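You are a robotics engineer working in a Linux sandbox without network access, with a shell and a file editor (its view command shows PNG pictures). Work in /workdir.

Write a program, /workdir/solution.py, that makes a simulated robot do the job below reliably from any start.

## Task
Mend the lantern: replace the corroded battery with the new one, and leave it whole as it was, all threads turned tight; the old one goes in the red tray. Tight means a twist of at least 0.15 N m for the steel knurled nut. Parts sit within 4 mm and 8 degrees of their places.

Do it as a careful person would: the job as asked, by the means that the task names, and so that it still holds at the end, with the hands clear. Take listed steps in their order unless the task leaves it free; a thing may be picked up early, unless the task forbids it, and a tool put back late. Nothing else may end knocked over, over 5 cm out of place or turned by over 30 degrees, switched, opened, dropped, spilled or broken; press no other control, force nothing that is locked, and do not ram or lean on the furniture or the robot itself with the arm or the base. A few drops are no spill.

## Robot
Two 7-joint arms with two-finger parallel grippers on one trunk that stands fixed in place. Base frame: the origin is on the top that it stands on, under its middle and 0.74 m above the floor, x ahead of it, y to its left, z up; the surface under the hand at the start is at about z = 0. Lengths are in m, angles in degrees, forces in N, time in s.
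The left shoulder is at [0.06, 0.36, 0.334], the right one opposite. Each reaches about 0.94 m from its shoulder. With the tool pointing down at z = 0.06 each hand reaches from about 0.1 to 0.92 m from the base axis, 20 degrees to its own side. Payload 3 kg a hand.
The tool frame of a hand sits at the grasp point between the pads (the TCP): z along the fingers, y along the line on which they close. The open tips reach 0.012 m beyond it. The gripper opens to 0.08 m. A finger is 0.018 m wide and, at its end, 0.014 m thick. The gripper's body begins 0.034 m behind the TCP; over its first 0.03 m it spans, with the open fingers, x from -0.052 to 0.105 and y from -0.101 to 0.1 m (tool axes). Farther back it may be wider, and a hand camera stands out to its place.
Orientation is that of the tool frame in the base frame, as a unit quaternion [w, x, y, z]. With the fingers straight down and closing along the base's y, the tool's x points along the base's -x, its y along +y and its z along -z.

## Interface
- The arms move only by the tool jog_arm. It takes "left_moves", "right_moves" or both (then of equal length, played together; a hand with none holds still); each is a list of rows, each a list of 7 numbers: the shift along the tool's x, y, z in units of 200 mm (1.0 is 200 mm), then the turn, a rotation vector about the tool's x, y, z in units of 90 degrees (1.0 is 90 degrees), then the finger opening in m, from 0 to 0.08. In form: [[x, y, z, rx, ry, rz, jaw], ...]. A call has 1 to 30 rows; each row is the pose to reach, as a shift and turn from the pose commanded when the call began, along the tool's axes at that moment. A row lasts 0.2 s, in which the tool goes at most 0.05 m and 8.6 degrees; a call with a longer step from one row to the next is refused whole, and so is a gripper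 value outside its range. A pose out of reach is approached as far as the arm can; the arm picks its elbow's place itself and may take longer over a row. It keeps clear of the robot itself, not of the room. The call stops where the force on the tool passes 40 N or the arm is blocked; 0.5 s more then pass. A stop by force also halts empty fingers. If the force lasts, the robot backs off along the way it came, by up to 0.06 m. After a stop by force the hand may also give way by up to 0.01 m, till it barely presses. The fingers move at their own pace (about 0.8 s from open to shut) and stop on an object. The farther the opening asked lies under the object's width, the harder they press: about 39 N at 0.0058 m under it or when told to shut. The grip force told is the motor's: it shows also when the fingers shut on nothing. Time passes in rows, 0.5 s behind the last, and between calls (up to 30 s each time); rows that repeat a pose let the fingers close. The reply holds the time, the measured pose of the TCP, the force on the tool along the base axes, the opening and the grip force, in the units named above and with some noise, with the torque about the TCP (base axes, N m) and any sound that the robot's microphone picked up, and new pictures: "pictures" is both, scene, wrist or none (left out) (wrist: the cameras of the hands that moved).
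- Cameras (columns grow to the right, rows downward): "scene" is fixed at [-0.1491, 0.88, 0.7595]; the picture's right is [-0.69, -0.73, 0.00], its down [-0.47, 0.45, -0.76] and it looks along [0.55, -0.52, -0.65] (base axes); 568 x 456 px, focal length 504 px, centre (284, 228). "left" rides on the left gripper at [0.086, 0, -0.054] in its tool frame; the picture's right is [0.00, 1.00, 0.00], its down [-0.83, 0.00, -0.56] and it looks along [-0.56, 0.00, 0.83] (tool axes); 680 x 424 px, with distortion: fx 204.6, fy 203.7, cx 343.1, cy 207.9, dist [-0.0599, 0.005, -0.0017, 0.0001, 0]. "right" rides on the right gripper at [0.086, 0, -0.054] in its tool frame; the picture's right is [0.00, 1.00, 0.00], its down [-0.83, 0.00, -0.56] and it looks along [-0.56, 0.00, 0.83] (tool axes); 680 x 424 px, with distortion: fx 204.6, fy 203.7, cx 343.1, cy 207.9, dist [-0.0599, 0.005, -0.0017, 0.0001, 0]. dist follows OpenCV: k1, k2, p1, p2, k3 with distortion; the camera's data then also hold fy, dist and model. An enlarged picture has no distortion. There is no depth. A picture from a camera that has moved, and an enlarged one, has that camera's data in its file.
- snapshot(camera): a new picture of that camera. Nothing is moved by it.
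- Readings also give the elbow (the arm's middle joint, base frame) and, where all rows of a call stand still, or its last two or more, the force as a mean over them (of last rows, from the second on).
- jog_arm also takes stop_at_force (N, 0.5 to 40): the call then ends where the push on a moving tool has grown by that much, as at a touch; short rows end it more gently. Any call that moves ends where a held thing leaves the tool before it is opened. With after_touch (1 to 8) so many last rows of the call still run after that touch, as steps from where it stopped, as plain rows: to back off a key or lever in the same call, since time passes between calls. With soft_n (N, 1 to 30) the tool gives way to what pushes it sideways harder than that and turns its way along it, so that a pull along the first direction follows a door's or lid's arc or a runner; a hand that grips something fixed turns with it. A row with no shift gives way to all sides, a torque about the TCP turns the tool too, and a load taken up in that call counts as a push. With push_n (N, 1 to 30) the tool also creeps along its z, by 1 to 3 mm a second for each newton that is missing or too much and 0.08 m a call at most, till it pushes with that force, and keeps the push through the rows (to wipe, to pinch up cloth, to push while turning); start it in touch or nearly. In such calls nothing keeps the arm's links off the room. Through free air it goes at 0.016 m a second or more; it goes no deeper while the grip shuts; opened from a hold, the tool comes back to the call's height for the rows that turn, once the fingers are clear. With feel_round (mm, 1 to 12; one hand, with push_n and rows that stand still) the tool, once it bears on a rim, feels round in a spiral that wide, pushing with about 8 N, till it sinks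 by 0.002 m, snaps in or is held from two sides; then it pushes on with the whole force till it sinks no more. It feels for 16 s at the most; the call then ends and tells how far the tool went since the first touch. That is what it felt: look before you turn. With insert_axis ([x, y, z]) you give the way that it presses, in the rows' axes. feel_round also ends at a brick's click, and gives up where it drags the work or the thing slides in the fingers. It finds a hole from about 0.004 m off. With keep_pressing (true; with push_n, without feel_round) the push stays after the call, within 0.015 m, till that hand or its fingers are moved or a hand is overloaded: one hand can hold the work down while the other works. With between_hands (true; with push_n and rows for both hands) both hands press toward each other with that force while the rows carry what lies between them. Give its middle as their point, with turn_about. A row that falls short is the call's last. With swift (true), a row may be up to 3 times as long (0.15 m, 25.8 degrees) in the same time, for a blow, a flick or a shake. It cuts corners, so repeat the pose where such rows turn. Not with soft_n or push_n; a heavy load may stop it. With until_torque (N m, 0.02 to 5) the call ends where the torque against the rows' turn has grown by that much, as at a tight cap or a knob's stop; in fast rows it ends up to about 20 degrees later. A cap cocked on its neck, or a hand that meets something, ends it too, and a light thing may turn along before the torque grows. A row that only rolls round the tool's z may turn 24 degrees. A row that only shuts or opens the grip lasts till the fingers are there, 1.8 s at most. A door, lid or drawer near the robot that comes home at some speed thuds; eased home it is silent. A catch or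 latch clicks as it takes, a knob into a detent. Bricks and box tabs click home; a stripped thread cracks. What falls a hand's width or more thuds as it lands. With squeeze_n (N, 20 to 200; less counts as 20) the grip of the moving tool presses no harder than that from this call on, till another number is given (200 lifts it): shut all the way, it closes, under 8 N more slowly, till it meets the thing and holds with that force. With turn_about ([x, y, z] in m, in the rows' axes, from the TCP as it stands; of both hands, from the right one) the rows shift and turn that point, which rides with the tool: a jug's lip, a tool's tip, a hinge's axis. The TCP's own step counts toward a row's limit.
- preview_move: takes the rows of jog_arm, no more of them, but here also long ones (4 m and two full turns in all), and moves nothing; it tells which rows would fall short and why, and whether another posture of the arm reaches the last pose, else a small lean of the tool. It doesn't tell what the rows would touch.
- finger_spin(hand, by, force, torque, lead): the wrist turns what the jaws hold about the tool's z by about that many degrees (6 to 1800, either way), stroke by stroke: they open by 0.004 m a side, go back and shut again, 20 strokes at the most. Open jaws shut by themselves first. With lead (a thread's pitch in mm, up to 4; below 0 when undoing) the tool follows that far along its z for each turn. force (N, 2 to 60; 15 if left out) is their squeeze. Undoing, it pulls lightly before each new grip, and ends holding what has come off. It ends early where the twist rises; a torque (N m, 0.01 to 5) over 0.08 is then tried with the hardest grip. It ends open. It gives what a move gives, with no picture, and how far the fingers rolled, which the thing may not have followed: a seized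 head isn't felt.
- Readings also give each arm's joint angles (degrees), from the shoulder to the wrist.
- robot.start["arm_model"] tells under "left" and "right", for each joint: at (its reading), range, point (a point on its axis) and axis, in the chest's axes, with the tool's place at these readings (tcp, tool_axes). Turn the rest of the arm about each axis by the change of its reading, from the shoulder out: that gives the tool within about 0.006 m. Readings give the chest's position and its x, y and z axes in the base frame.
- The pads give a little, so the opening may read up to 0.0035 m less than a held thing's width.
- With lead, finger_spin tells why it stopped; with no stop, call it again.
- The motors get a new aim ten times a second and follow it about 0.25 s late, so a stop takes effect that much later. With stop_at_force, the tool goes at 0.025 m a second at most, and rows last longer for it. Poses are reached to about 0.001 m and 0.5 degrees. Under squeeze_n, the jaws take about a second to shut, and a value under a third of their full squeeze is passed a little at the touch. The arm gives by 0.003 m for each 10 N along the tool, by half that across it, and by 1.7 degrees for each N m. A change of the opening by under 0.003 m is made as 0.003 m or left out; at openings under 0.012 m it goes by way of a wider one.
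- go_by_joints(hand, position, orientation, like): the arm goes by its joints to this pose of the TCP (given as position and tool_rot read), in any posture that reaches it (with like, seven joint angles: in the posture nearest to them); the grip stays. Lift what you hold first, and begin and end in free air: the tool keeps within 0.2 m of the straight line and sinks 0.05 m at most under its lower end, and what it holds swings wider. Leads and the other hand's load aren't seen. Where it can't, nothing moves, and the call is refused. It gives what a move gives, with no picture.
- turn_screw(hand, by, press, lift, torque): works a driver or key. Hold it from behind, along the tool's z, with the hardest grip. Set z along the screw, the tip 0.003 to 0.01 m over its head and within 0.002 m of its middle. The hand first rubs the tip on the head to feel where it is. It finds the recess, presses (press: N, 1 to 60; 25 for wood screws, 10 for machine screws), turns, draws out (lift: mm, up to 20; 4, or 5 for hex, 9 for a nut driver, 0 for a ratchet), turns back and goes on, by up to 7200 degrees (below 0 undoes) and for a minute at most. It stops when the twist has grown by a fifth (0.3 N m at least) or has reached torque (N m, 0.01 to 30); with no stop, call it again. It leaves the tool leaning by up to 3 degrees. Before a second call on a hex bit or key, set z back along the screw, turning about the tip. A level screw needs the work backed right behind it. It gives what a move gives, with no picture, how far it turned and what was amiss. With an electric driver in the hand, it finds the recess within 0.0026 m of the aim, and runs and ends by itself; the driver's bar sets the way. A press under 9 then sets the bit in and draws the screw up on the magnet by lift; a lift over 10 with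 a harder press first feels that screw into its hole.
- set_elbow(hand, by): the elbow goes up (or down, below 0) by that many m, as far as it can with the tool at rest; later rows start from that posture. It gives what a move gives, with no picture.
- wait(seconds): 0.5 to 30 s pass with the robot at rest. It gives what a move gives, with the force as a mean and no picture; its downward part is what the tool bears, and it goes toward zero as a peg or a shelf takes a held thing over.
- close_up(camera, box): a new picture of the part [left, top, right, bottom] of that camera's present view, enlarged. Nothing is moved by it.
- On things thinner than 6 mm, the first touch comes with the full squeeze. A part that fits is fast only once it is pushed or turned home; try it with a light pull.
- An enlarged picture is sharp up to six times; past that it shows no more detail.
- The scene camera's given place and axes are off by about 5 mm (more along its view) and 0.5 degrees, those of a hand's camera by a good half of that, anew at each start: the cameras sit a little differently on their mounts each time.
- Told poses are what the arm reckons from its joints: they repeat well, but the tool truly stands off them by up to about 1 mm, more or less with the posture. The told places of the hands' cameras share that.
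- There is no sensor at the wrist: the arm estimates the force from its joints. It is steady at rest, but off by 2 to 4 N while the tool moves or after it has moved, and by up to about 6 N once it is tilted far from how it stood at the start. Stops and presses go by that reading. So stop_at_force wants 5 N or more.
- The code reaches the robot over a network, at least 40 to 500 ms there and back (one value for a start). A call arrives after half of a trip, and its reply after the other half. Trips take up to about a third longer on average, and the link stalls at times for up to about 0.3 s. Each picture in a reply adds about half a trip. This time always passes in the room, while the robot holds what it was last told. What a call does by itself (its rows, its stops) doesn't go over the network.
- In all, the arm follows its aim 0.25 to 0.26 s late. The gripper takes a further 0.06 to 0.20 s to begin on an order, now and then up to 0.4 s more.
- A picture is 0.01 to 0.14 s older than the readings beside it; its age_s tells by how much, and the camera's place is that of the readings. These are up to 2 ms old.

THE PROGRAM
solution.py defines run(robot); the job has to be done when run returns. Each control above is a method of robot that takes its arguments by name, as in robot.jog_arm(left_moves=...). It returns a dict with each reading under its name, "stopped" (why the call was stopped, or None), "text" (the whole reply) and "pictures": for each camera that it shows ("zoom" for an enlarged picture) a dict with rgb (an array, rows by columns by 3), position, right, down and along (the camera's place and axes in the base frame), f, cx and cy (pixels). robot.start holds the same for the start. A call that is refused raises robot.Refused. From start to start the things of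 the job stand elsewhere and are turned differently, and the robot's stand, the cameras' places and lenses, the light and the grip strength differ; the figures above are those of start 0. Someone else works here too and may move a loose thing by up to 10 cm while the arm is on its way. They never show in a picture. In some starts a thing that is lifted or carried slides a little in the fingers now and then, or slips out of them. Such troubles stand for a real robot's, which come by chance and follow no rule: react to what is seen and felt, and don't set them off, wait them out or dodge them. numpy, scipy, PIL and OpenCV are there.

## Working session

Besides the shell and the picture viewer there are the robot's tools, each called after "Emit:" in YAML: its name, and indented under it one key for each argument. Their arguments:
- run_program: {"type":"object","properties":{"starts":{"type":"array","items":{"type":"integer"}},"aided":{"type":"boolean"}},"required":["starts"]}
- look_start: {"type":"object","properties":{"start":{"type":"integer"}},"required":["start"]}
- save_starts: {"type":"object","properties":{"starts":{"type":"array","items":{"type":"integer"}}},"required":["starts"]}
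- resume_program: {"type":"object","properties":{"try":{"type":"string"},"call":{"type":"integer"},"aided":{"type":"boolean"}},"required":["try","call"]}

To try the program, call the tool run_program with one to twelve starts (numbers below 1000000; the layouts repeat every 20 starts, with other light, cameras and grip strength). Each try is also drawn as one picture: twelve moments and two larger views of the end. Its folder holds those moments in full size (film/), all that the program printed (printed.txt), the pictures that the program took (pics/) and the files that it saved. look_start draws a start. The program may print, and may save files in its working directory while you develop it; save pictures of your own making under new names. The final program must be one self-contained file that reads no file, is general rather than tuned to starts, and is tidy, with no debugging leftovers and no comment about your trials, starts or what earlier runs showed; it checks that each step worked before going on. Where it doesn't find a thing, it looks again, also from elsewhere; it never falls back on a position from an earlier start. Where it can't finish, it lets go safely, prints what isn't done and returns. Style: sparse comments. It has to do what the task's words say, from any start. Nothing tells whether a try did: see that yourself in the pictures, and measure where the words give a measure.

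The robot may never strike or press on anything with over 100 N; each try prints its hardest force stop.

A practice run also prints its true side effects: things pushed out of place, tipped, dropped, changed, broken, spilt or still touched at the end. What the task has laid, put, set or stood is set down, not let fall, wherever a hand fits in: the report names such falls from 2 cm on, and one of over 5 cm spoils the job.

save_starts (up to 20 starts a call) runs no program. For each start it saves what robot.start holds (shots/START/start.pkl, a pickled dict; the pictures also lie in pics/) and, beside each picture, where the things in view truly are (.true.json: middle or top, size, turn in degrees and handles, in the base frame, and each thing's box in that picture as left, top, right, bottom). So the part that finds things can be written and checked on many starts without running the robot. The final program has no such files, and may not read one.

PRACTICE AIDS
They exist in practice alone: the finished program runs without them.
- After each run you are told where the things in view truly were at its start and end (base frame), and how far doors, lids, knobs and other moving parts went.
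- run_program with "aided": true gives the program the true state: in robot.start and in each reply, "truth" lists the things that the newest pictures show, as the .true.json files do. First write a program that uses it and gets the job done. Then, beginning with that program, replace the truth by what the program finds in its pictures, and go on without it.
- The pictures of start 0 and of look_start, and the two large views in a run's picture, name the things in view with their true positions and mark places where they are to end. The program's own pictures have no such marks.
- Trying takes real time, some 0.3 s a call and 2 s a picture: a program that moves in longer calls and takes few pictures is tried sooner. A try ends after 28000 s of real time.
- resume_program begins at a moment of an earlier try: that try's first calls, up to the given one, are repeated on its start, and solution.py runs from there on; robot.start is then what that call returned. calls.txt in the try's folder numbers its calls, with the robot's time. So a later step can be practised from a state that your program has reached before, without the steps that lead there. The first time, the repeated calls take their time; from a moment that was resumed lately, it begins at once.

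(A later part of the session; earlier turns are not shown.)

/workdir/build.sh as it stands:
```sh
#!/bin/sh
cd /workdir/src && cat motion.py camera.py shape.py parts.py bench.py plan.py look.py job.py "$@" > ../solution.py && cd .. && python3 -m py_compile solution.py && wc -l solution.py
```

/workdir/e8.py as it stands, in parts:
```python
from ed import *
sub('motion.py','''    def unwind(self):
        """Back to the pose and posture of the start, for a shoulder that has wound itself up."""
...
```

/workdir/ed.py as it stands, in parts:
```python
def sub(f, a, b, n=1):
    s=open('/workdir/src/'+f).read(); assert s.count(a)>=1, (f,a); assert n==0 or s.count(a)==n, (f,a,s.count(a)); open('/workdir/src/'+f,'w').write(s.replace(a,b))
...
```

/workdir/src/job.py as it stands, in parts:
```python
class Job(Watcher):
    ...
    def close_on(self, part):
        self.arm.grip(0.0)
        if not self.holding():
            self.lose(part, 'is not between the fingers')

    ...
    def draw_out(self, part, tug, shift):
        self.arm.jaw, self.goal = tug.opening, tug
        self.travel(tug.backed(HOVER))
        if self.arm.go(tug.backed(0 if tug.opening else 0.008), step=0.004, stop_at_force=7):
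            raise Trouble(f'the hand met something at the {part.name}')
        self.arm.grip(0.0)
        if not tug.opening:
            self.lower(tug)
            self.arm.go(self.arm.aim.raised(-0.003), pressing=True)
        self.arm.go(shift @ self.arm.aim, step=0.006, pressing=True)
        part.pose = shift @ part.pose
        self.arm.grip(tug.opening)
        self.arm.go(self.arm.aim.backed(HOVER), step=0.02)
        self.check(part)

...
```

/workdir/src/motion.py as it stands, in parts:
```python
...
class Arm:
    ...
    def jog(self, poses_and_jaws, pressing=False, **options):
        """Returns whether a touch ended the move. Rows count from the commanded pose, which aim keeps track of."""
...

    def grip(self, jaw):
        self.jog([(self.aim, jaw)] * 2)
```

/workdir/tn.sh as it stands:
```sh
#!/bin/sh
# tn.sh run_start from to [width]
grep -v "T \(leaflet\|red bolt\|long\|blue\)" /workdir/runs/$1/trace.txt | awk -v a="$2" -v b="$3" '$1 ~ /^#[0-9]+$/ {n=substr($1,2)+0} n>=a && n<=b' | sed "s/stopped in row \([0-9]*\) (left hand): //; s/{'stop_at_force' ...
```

```bash
cd /workdir && ./tn.sh 058_start317 0 64 170 | grep -v close_up; grep -c leant runs/058_start317/trace.txt
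```

```text
  #1 t664 wai0 {'seconds': 0.5} [0.3617, 0.4494, 0.178] yaw -74.5 tilt 0.2 f [-0.6, -0.4, -0.8] w 0.0698 q [-19 -25   4]  
REFIT handle t664
PICK_UP handle t664
SET_RIGHT handle t664
    drag [0.4096 0.2039 0.0672] lean 10 [-0.0564  0.0205  0.    ] to [0.3648 0.1864 0.0379] 107.0
DRAW_OUT handle t664
  #2 t668 jog11  [0.4208, 0.2035, 0.1779] yaw 0.1 tilt 10.2 f [-0.7, -0.1, -0.6] w 0.046 q [-13  -8  36]  
  #3 t670 jog2 sf15 [0.4206, 0.2039, 0.1262] yaw 0.1 tilt 10.2 f [-0.2, -0.4, 0.9] w 0.046 q [-13   2  36]  
  #4 t674 jog16 sf7 [0.4104, 0.2041, 0.067] yaw 0.0 tilt 10.2 f [0.0, -0.3, 0.3] w 0.046 q [-14  13  33]  
  #5 t676 jog2  [0.4128, 0.2033, 0.0704] yaw 0.3 tilt 9.9 f [0.8, 0.4, 8.9] w 0.0207 q [-14  13  34]  
  #6 t678 jog10  [0.3575, 0.2237, 0.0701] yaw 0.1 tilt 9.7 f [3.4, -2.0, 12.8] w 0.0203 q [-17   5  39]  
  #7 t680 jog2  [0.3585, 0.2232, 0.0711] yaw 0.1 tilt 9.9 f [-1.9, 0.3, 0.8] w 0.0464 q [-18   5  40]  
  #8 t682 jog4  [0.3635, 0.2249, 0.1264] yaw 0.1 tilt 10.0 f [-0.7, -0.6, 0.2] w 0.0464 q [-15  -9  40]  
!! Trouble the arm fell short
RECOVER t682
FREE_HAND t682
  #9 t683 jog1  [0.3641, 0.2247, 0.1273] yaw 0.1 tilt 10.0 f [-0.1, 0.6, 0.3] w 0.0464 q [-15  -9  40]  
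  #10 t684 jog2  [0.3641, 0.2247, 0.1273] yaw 0.1 tilt 10.0 f [-0.1, 0.5, 0.3] w 0.0542 q [-15  -9  40]  
  #11 t686 jog5  [0.371, 0.2245, 0.1663] yaw 0.0 tilt 10.0 f [0.1, -0.8, 0.9] w 0.0542 q [-13 -17  38]  
REFIT handle t686
PICK_UP handle t686
SET_RIGHT handle t686
    grip regrasp [42.  0.  3.] w 0.0237 lean 30 effort 0.16 1.4s
    parking [0.0665 0.7352 0.0379] rest 1 tip 20 lean 30 cz 0.0 effort 0.06 1.5s
LIFT handle t686
  #12 t690 jog11  [0.3638, 0.1906, 0.1246] yaw -73.6 tilt 30.2 f [0.4, -0.4, 1.0] w 0.0355 q [-10   5  46]  
  #13 t691 jog1 sf15 [0.3635, 0.19, 0.1145] yaw -73.4 tilt 30.2 f [0.5, -0.8, 2.1] w 0.0355 q [-9  7 45]  
    fit HANDLE see [0.3655 0.189  0.0379] yaw 97.7 tilt 140.0 moved [0.7 2.5 0. ] -9.3 share 0.84 
  #15 t693 jog2  [0.3641, 0.2002, 0.1015] yaw -82.2 tilt 30.1 f [-0.8, -0.1, 1.1] w 0.0355 q [-9  8 44]  
  #16 t696 jog12 sf7 [0.3613, 0.2228, 0.0624] yaw -82.1 tilt 30.1 f [-0.1, -0.1, 1.3] w 0.0355 q [-11  15  41]  
  #17 t697 jog2  [0.3612, 0.2227, 0.0625] yaw -82.1 tilt 30.1 f [0.1, 0.1, 1.3] w 0.0238 q [-11  15  41]  
  #18 t699 jog4  [0.3616, 0.2235, 0.0824] yaw -82.1 tilt 30.1 f [-0.5, -0.3, 0.8] w 0.0 q [-12  10  43] STOP the held thing left the tool;  
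!! Trouble the held thing left the tool; the commanded pose is now the measured one
RECOVER t699
FREE_HAND t699
  #19 t700 jog1  [0.3616, 0.2234, 0.0823] yaw -82.1 tilt 30.1 f [-0.4, -0.2, 0.9] w 0.0 q [-12  10  43]  
  #20 t701 jog2  [0.3616, 0.2234, 0.0823] yaw -82.1 tilt 30.1 f [-0.5, -0.2, 0.9] w 0.0082 q [-12  10  43]  
  #21 t702 jog5  [0.364, 0.2034, 0.1171] yaw -82.1 tilt 30.0 f [-0.8, -0.6, 0.8] w 0.0082 q [-11   3  47]  
FIND handle t702
  #22 t707 jog22  [0.4316, 0.1833, 0.3296] yaw 162.5 tilt 0.2 f [-1.7, 0.0, -0.2] w 0.0082 q [ 20 -24   6]  
  #24 t712 jog17  [0.3483, 0.2722, 0.3303] yaw -76.8 tilt 0.3 f [-0.3, -2.1, 0.9] w 0.0082 q [ -5 -49  20]  
  #26 t716 jog16  [0.3129, 0.1567, 0.3296] yaw 42.8 tilt 0.3 f [-1.7, 0.2, -0.9] w 0.0082 q [-23 -67  50]  
    cands handle half 0.13 2.8s [0.69 0.83 r1 [363 209  21]] [0.23 0.36 r0 [365 201  22]] [0.21 0.39 r4 [365 196  22]] [0.20 0.34 r3 [378 215  38]]
EXAMINE handle t716
  #28 t725 jog30  [0.4262, 0.1871, 0.3299] yaw 171.2 tilt 0.2 f [0.0, 0.0, 0.5] w 0.0082 q [ 10 -25  14]  
  #29 t726 jog1  [0.43, 0.1889, 0.3297] yaw 163.7 tilt 0.2 f [-2.1, -1.2, 0.8] w 0.0082 q [ 11 -25  12]  
  #31 t730 jog16  [0.3475, 0.2766, 0.3296] yaw -76.5 tilt 0.3 f [-0.2, -0.4, -0.5] w 0.0082 q [-12 -52  26]  
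  #33 t734 jog17  [0.3122, 0.1605, 0.3296] yaw 43.9 tilt 0.3 f [-0.8, -0.2, 0.5] w 0.0082 q [-28 -73  52]  
    cands handle half 0.025 3.4s [0.50 0.58 r1 [363 209  21]] [0.16 0.28 r4 [365 196  22]] [0.16 0.25 r0 [366 200  22]] [0.14 0.22 r1 [356 203  21]]
REFIT handle t734
PICK_UP handle t734
SET_RIGHT handle t734
    grip skew [42.  0.  3.] w 0.0388 lean 40 effort 1.51 1.2s
SQUARE_UP handle t734
  #35 t745 jog23  [0.3759, 0.2641, 0.1524] yaw -112.7 tilt 40.3 f [-3.7, -0.5, 0.4] w 0.0472 q [-28  -7  29]  
  #36 t747 jog2 sf15 [0.3752, 0.2641, 0.1088] yaw -112.7 tilt 40.2 f [-1.4, 0.1, 1.0] w 0.0472 q [-27   2  30]  
    fit HANDLE see [0.3643 0.1919 0.0379] yaw 96.7 tilt 140.0 moved [-0.5 -3.3  0. ] -0.5 share 0.70 
  #38 t748 jog1  [0.3719, 0.2522, 0.0973] yaw -113.4 tilt 40.2 f [-1.7, 0.4, -0.5] w 0.0472 q [-26   5  31]  
  #39 t751 jog12 sf7 [0.3603, 0.2257, 0.0621] yaw -113.4 tilt 40.2 f [-1.3, -1.1, 1.1] w 0.0472 q [-23  13  33]  
  #40 t753 jog2  [0.3605, 0.226, 0.0626] yaw -113.4 tilt 40.1 f [-2.0, 0.7, 1.9] w 0.0246 q [-23  12  33]  
  #41 t754 jog2  [0.3603, 0.226, 0.0626] yaw -113.6 tilt 40.1 f [-3.0, -0.5, 1.7] w 0.0464 q [-23  12  33]  
  #42 t756 jog4  [0.375, 0.2607, 0.1086] yaw -113.5 tilt 39.9 f [-1.8, -0.9, -0.9] w 0.0464 q [-26   2  29]  
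EXAMINE handle t756
  #43 t760 jog18  [0.4295, 0.1847, 0.3299] yaw 162.6 tilt 0.4 f [-1.3, 1.2, -0.6] w 0.0464 q [-14 -30  37]  
  #45 t764 jog17  [0.3472, 0.2731, 0.3296] yaw -76.5 tilt 0.6 f [0.0, -0.4, 1.1] w 0.0464 q [-33 -64  42]  
  #47 t768 jog16  [0.3112, 0.1579, 0.3299] yaw 43.2 tilt 0.2 f [0.1, 0.3, 1.1] w 0.0464 q [-34 -81  54]  
    cands handle half 0.025 3.2s [0.53 0.60 r1 [352 214  21]] [0.19 0.30 r0 [354 212  22]] [0.15 0.24 r0 [353 222  22]] [0.15 0.26 r4 [349 202  22]]
    grip regrasp [42.  0.  3.] w 0.0237 lean 40 effort 2.65 0.3s
    parking [0.3598 0.18   0.    ] rest 0 tip 40 lean 60 cz 0.0 effort 0.16 0.3s
LIFT handle t768
  #49 t777 jog23  [0.3743, 0.268, 0.1518] yaw -112.7 tilt 40.2 f [-1.6, -0.7, 1.2] w 0.0355 q [-43  -9  44]  
  #50 t780 jog2 sf15 [0.3732, 0.2673, 0.1083] yaw -112.5 tilt 40.1 f [-2.2, -0.5, 0.1] w 0.0355 q [-43   2  45]  
    fit HANDLE see [0.3459 0.1989 0.0379] yaw 67.6 tilt 140.0 moved [-0.5 -1.9  0. ] 0.2 share 0.74 
  #52 t781 jog1  [0.3695, 0.2574, 0.097] yaw -112.5 tilt 40.1 f [-1.2, -0.6, 1.4] w 0.0355 q [-42   5  45]  
  #53 t784 jog12 sf7 [0.3588, 0.2302, 0.0623] yaw -112.5 tilt 40.1 f [-1.5, -0.1, 1.2] w 0.0355 q [-41  15  49]  
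  #54 t785 jog2  [0.3587, 0.2303, 0.0624] yaw -112.5 tilt 39.9 f [-1.6, -0.5, 1.2] w 0.0242 q [-40  15  49]  
  #55 t787 jog4  [0.3586, 0.2301, 0.0824] yaw -112.4 tilt 39.9 f [-1.0, -1.1, -0.9] w 0.0242 q [-42   9  50]  
SET_DOWN t787
  #56 t791 jog18  [0.3455, 0.1682, 0.1876] yaw -139.8 tilt 60.0 f [0.9, -0.2, -0.8] w 0.0242 q [-16 -71  99]  
  #57 t795 jog3 sf15 [0.3459, 0.1682, 0.1025] yaw -139.9 tilt 60.0 f [-0.6, 0.3, 1.3] w 0.0242 q [-26 -70 116]  
  #58 t800 jog24 sf6 [0.3467, 0.1687, 0.0586] yaw -139.8 tilt 60.2 f [0.1, -0.5, -0.1] w 0.0242 q [-32 -72 124] STOP touch 
  #59 t802 jog2  [0.3467, 0.1687, 0.0586] yaw -139.8 tilt 60.2 f [0.1, -0.6, 0.4] w 0.0359 q [-32 -72 124]  
  #60 t803 jog3  [0.3066, 0.1355, 0.0892] yaw -139.8 tilt 60.1 f [0.8, 0.5, 0.0] w 0.0359 q [-20 -70 116]  
    fit HANDLE see [0.3609 0.18   0.    ] yaw -139.6 tilt 0.0 moved [1.1 0.  0. ] 0.4 share 0.29 
!! Trouble the handle is not where it was
RECOVER t803
FREE_HAND t803
  #62 t804 jog1  [0.3068, 0.1355, 0.0897] yaw -139.9 tilt 60.2 f [1.0, 0.5, -0.1] w 0.0359 q [-20 -70 116]  
  #63 t805 jog2  [0.3067, 0.1356, 0.0896] yaw -140.3 tilt 60.3 f [0.7, 0.2, 0.2] w 0.0441 q [-20 -70 117]  
  #64 t807 jog4  [0.2794, 0.1138, 0.1096] yaw -140.3 tilt 60.2 f [0.5, 0.7, 0.5] w 0.0441 q [-13 -70 112]  
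FIND handle t807
0
```

```bash
cd /workdir && python3 - <<'E'
from ed import *
sub('motion.py','''    def grip(self, jaw):
        self.jog([(self.aim, jaw)] * 2)''','''    def grip(self, jaw, pressing=False):
        self.jog([(self.aim, jaw)] * 2, pressing)''')
sub('job.py','''        self.arm.grip(0.0)
        if not tug.opening:''','''        self.arm.grip(0.0, pressing=True)
        if not tug.opening:''')
sub('job.py','self.arm.grip(tug.opening)','self.arm.grip(tug.opening, pressing=True)')
E
sed -n 60,140p src/trace.py | cut -c1-200 | grep -n -i "trouble\|persist\|def run\|print" ; cat src/look.py
```

```text
38:def _t(self, *a): _tinit(self, *a); tr('!!', type(self).__name__, *a); QUIET or print('!! #%d' % STATE['n'], str(a[0])[:60])
39:Trouble.__init__ = _t
41:def run(robot):
43:    except Exception: tr(traceback.format_exc()); print(traceback.format_exc()[-600:])


class Watcher(Scene):
    """Keeps the scene up to date with the left hand's camera."""
    HIGH = 0.33

    def __init__(self, robot):
        super().__init__(Arm(robot, 'left'))
        self.robot, self.lens = robot, Lens()
        self.wide = View(robot.start['pictures']['left'], self.lens)
        self.eye = self.arm.tool.inverse() @ self.wide.told
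        self.foot = self.arm.shoulder * [1, 1, 0]
        self.area = self.foot + [0.2, 0.05, 0]

    def picture(self, *things):
        """The hand camera's view, enlarged on the things if any are given."""
        hand = [(hand_shape(self.arm.width), self.arm.tool)]
        if not things:
            return View(self.robot.snapshot(camera='left')['pictures']['left'], self.lens, hand)
        self.wide.told, size = self.arm.tool @ self.eye, self.wide.size
        uv = np.clip(self.wide.project(np.vstack([pose.place(shape.corners) for shape, pose in things])), 0, size)
        half = size * np.clip(np.max((np.ptp(uv, axis=0) + 40) / size), 0.2, 0.95) / 2
        middle = np.clip((uv.min(0) + uv.max(0)) / 2, half, size - half)
        box = np.concatenate([middle - half, middle + half]).round().astype(int).tolist()
        return View(self.robot.close_up(camera='left', box=box)['pictures']['zoom'], self.lens, hand)

    def clear_right_arm(self):
        Arm(self.robot, 'right').go(Pose([0.36, -0.42, 0.42], down(0)), arc=True)

    def rise(self):
        self.arm.go(self.arm.aim.at_least(self.HIGH))

    def look_from(self, tool, *things):
        self.arm.unwind(140)
        self.arm.go(self.arm.aim.at_least(self.HIGH), tool, arc=True)
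        return self.picture(*things)

    def survey(self):
        stands = ((0.28, 0.22, 30, 25), (0.3, -0.06, -15, 25), (0.3, -0.3, 50, 0), (0.48, 0.04, -175, 0), (0.3, 0.33, -100, 0))
        views = [self.look_from(Pose(self.foot + [x, y, self.HIGH], down(yaw, pitch))) for x, y, yaw, pitch in stands]
        ground = grid(self.area + [0.04, 0, 0], (0.15, 0.3), 0.005, 0.0)
        self.lens.cast = np.nanmedian([lookup(chroma(v.smooth), v.project(ground), np.nan) for v in views], (0, 1, 2)) - BENCH
        for part in (self.body, self.new, self.tray):
            found = self.candidates(part, views[:2], self.area, (0.2, 0.33), part.rests[:1])
            if found and found[0][1] > 0.4:
                self.put(part, found[0][2])
            else:
                self.find(part)
            if part is self.body:
                self.put_lantern(fit(self.whole, part.pose, views, reach=0.006, calibrate=True)[0])
        self.bench = Bench(views, self.arm.shoulder, self.robot.start['chest position'], self.things())

    def looks_of(self, part):
        """The part's shape with all that is mounted on it, and the other things."""
        along = [self.body, *self.mounted] if part is self.body else [part]
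        return joined(*along) if along[1:] else part.shape, self.things(*along)

    def unclaimed(self, part, places):
        """Whether the places are clear of the part's twin: the other nut or the other battery."""
        twins = np.reshape([other.middle for other in self.parts if other.shape is part.shape and other is not part], (-1, 3))
        return np.all(np.linalg.norm((places[..., None, :] - twins)[..., :2], axis=-1) > max(0.017, part.shape.radius / 2), -1)

    def judged(self, part, guesses, views, doubt=FLAT):
        shape, others = self.looks_of(part)
        found = sorted((judge(shape, guess, views, others, doubt) for guess in guesses), key=itemgetter(0), reverse=True)
        return [(score, share, pose) for score, share, pose in found if self.unclaimed(part, pose.place(shape.middle))]

    def candidates(self, part, views, centre, half, rests, ledges=()):
        def odds(ledge, places):
            return self.unclaimed(part, places) * (self.bench.odds(places, ledge, views) if self.bench else 1)

        shape, others = self.looks_of(part)
        ledges = (0, *ledges) if self.bench and part.grip else (0,)
        guesses = [(score - 0.1 * k, guess) for rest, ledge in product(rests, ledges) for k, (score, guess)
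                   in enumerate(search(shape, rest.raised(ledge), views, centre, half, others, part.period, partial(odds, ledge)))]
        return self.judged(part, [guess for _, guess in sorted(guesses, key=itemgetter(0))[-12:]], views)

    def look_round(self, centre, half, height):
        """Views from three sides on a patch of the bench."""
        views, thing = [], (Shape([('casing', box(half * 1000, half * 1000, (0, height * 1000)))]), Pose(centre * [1, 1, 0]))
        for yaw in np.clip(heading(centre - self.foot), -60, 100) + np.array([-170, -50, 70]):
            away = centre - self.foot - turn('z', yaw)[:, 0] * 0.07
            way = turn('z', np.clip(heading(away), -60, 100))[:, 0]
            distance = np.clip(np.hypot(*away[:2]), 0.3, 0.48 / max(way[0], 0.8))
            views.append(self.look_from(Pose(self.foot + way * distance + UP * self.HIGH, down(yaw)), thing))
        return views

    def examine(self, part, guess):
        """Whether close views show the part near the guess, at rest, on clutter or leaning; if so, note how it lies."""
        shape, nothing = self.looks_of(part)[0], [(0, 0, guess)]
        place = guess.place(shape.middle)
        views = self.look_round(place, 0.9 * shape.radius, place[2] + shape.radius)
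        found = self.candidates(part, views, place, (0.025, 0.025), part.rests, np.linspace(0.01, 0.03, 9))
        score, share, pose = (found or nothing)[0]
        if share < 0.55 and part.grip:
            askew = (self.judged(part, search_askew(shape, views, place), views, FREE) or nothing)[0]
            if askew[0] > max(0.3, 1.3 * score):
                score, share, pose = askew
        if score < 0.2 or share < 0.5 - score / 4:
            return False
        if part is self.old and np.mean([view.depth_of_colour(pose.place(shape.cloud)) for view in views]) > 0.45:
            return False
        if self.bench:
            self.bench.level_under(shape, pose)
        self.put(part, pose)
        return True

    def check(self, part):
        if not self.examine(part, part.pose):
            self.lose(part)

    def find(self, part):
        """Look for a part from above: ever farther round its last place, and round the lantern."""
        last, lantern = (thing.middle if thing.pose else self.area for thing in (part, self.body))
        tried = []
        for centre, half in ((last, 0.13), (last, 0.2), (last, 0.35), (lantern, 0.13)):
            views, before = self.look_round(centre, half, 0.1), len(tried)
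            for _, _, guess in self.candidates(part, views, centre, (half, half), part.rests, [0.018]):
                place, looks = guess.place(part.shape.middle), len(tried) - before
                if looks == 0 or looks < 3 and all(np.linalg.norm(place - other) > 0.03 for other in tried):
                    tried.append(place)
                    if self.examine(part, guess):
                        return
        raise Trouble(f'the {part.name} is nowhere to be seen')

    def watch(self):
        """Notice if the bare bench shows where a thing should stand."""
        view = self.picture()
        for part in (self.new, self.tray, self.hood):
            if part not in self.mounted and part.stands:
                points = part.shape.from_above(part.pose)[0]
                shown = view.inside(view.project(points)) & view.unhidden(points, self.things(part))
                if shown.mean() > 0.5 and lookup(view.bare, view.project(points[shown])).mean() > 0.5:
                    self.lose(part)

    def fit_lantern(self, view, *guesses):
        shell = [part for part in (self.hood, self.handle) if part in self.mounted]
        shape = joined(self.body, *shell) if shell else BODY
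        others = self.things(self.body, *shell)
        guesses = guesses or (self.body.pose, aligned(shape, self.body.pose, [view], others))
        pose, share = best_fit(shape, guesses, view, others=others)
        if share < 0.35:
            self.lose(self.body)
        self.put_lantern(pose)

    def see(self, part):
        """Measure the part's place anew, from near by."""
        on_lantern = part is self.body or part in self.mounted
        view = self.picture((part.shape, part.pose), *[(BODY, self.body.pose)] * on_lantern)
        if on_lantern:
            self.fit_lantern(view)
        if part is not self.body:
            others = self.things(part)
            pose, share = best_fit(part.shape, (part.pose, aligned(part.shape, part.pose, [view], others)), view, others=others)
            if share < 0.4 + 15 * part.pose.apart(pose)[0]:
                self.lose(part)
            self.put(part, pose)
        if part is self.new and part.pose.R[2, 2] > 0.9:
            part.pose = max((part.pose @ standing(0, 0, 0, yaw) for yaw in range(0, 360, 90)),
                            key=lambda pose: likeness(BATTERY.from_above(pose), [view])[0])

    def see_on_studs(self, part):
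        """Whether a part that fell is on the lantern, at its seat or stuck above it."""
        seat = self.seat(part)
        view = self.picture((part.shape, seat), (BODY, self.body.pose))
        guesses = [seat.raised(height) for height in np.arange(0, min(STUD_TOP - seat.p[2], 0.075) + 0.004, 0.006)]
        pose, share = best_fit(part.shape, guesses, view, STUCK, self.things(part))
        if share > 0.65:
            part.pose = pose
        return share > 0.65
```

```bash
cd /workdir && ./build.sh && cp -r src src_v13 && cp solution.py solution_v13.py && grep -n "#" solution.py | cut -c1-160; grep -n "print(\|open(\|pickle\|truth" solution.py | cut -c1-140; python3 -m pyflakes solution.py 2>&1 | head; awk '{ if (length($0)>140) print FILENAME": "FNR": "length($0) }' solution.py
```

```text
1751 solution.py
816:        self.height[:2] = self.LEVEL  # the bench ends behind the shoulder
1080:        for drag in () if aside else (-15, -30, -45):  # tightening the nuts turns the lantern that way
1441:        ease = 0.85 if nut.slack < -240 else 1.0  # weak fingers slip on the knurl under the full push
1346:            self.open()
1370:    def open(self):
1375:        self.open()
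1455:        self.open()
1471:            self.open()
1538:        self.open()
1627:            self.open()
1750:        print(f'Stopped: {trouble}. Not done:', '; '.join(step[0] for step in steps))
python3.13: No module named pyflakes
solution.py: 1739: 147
```

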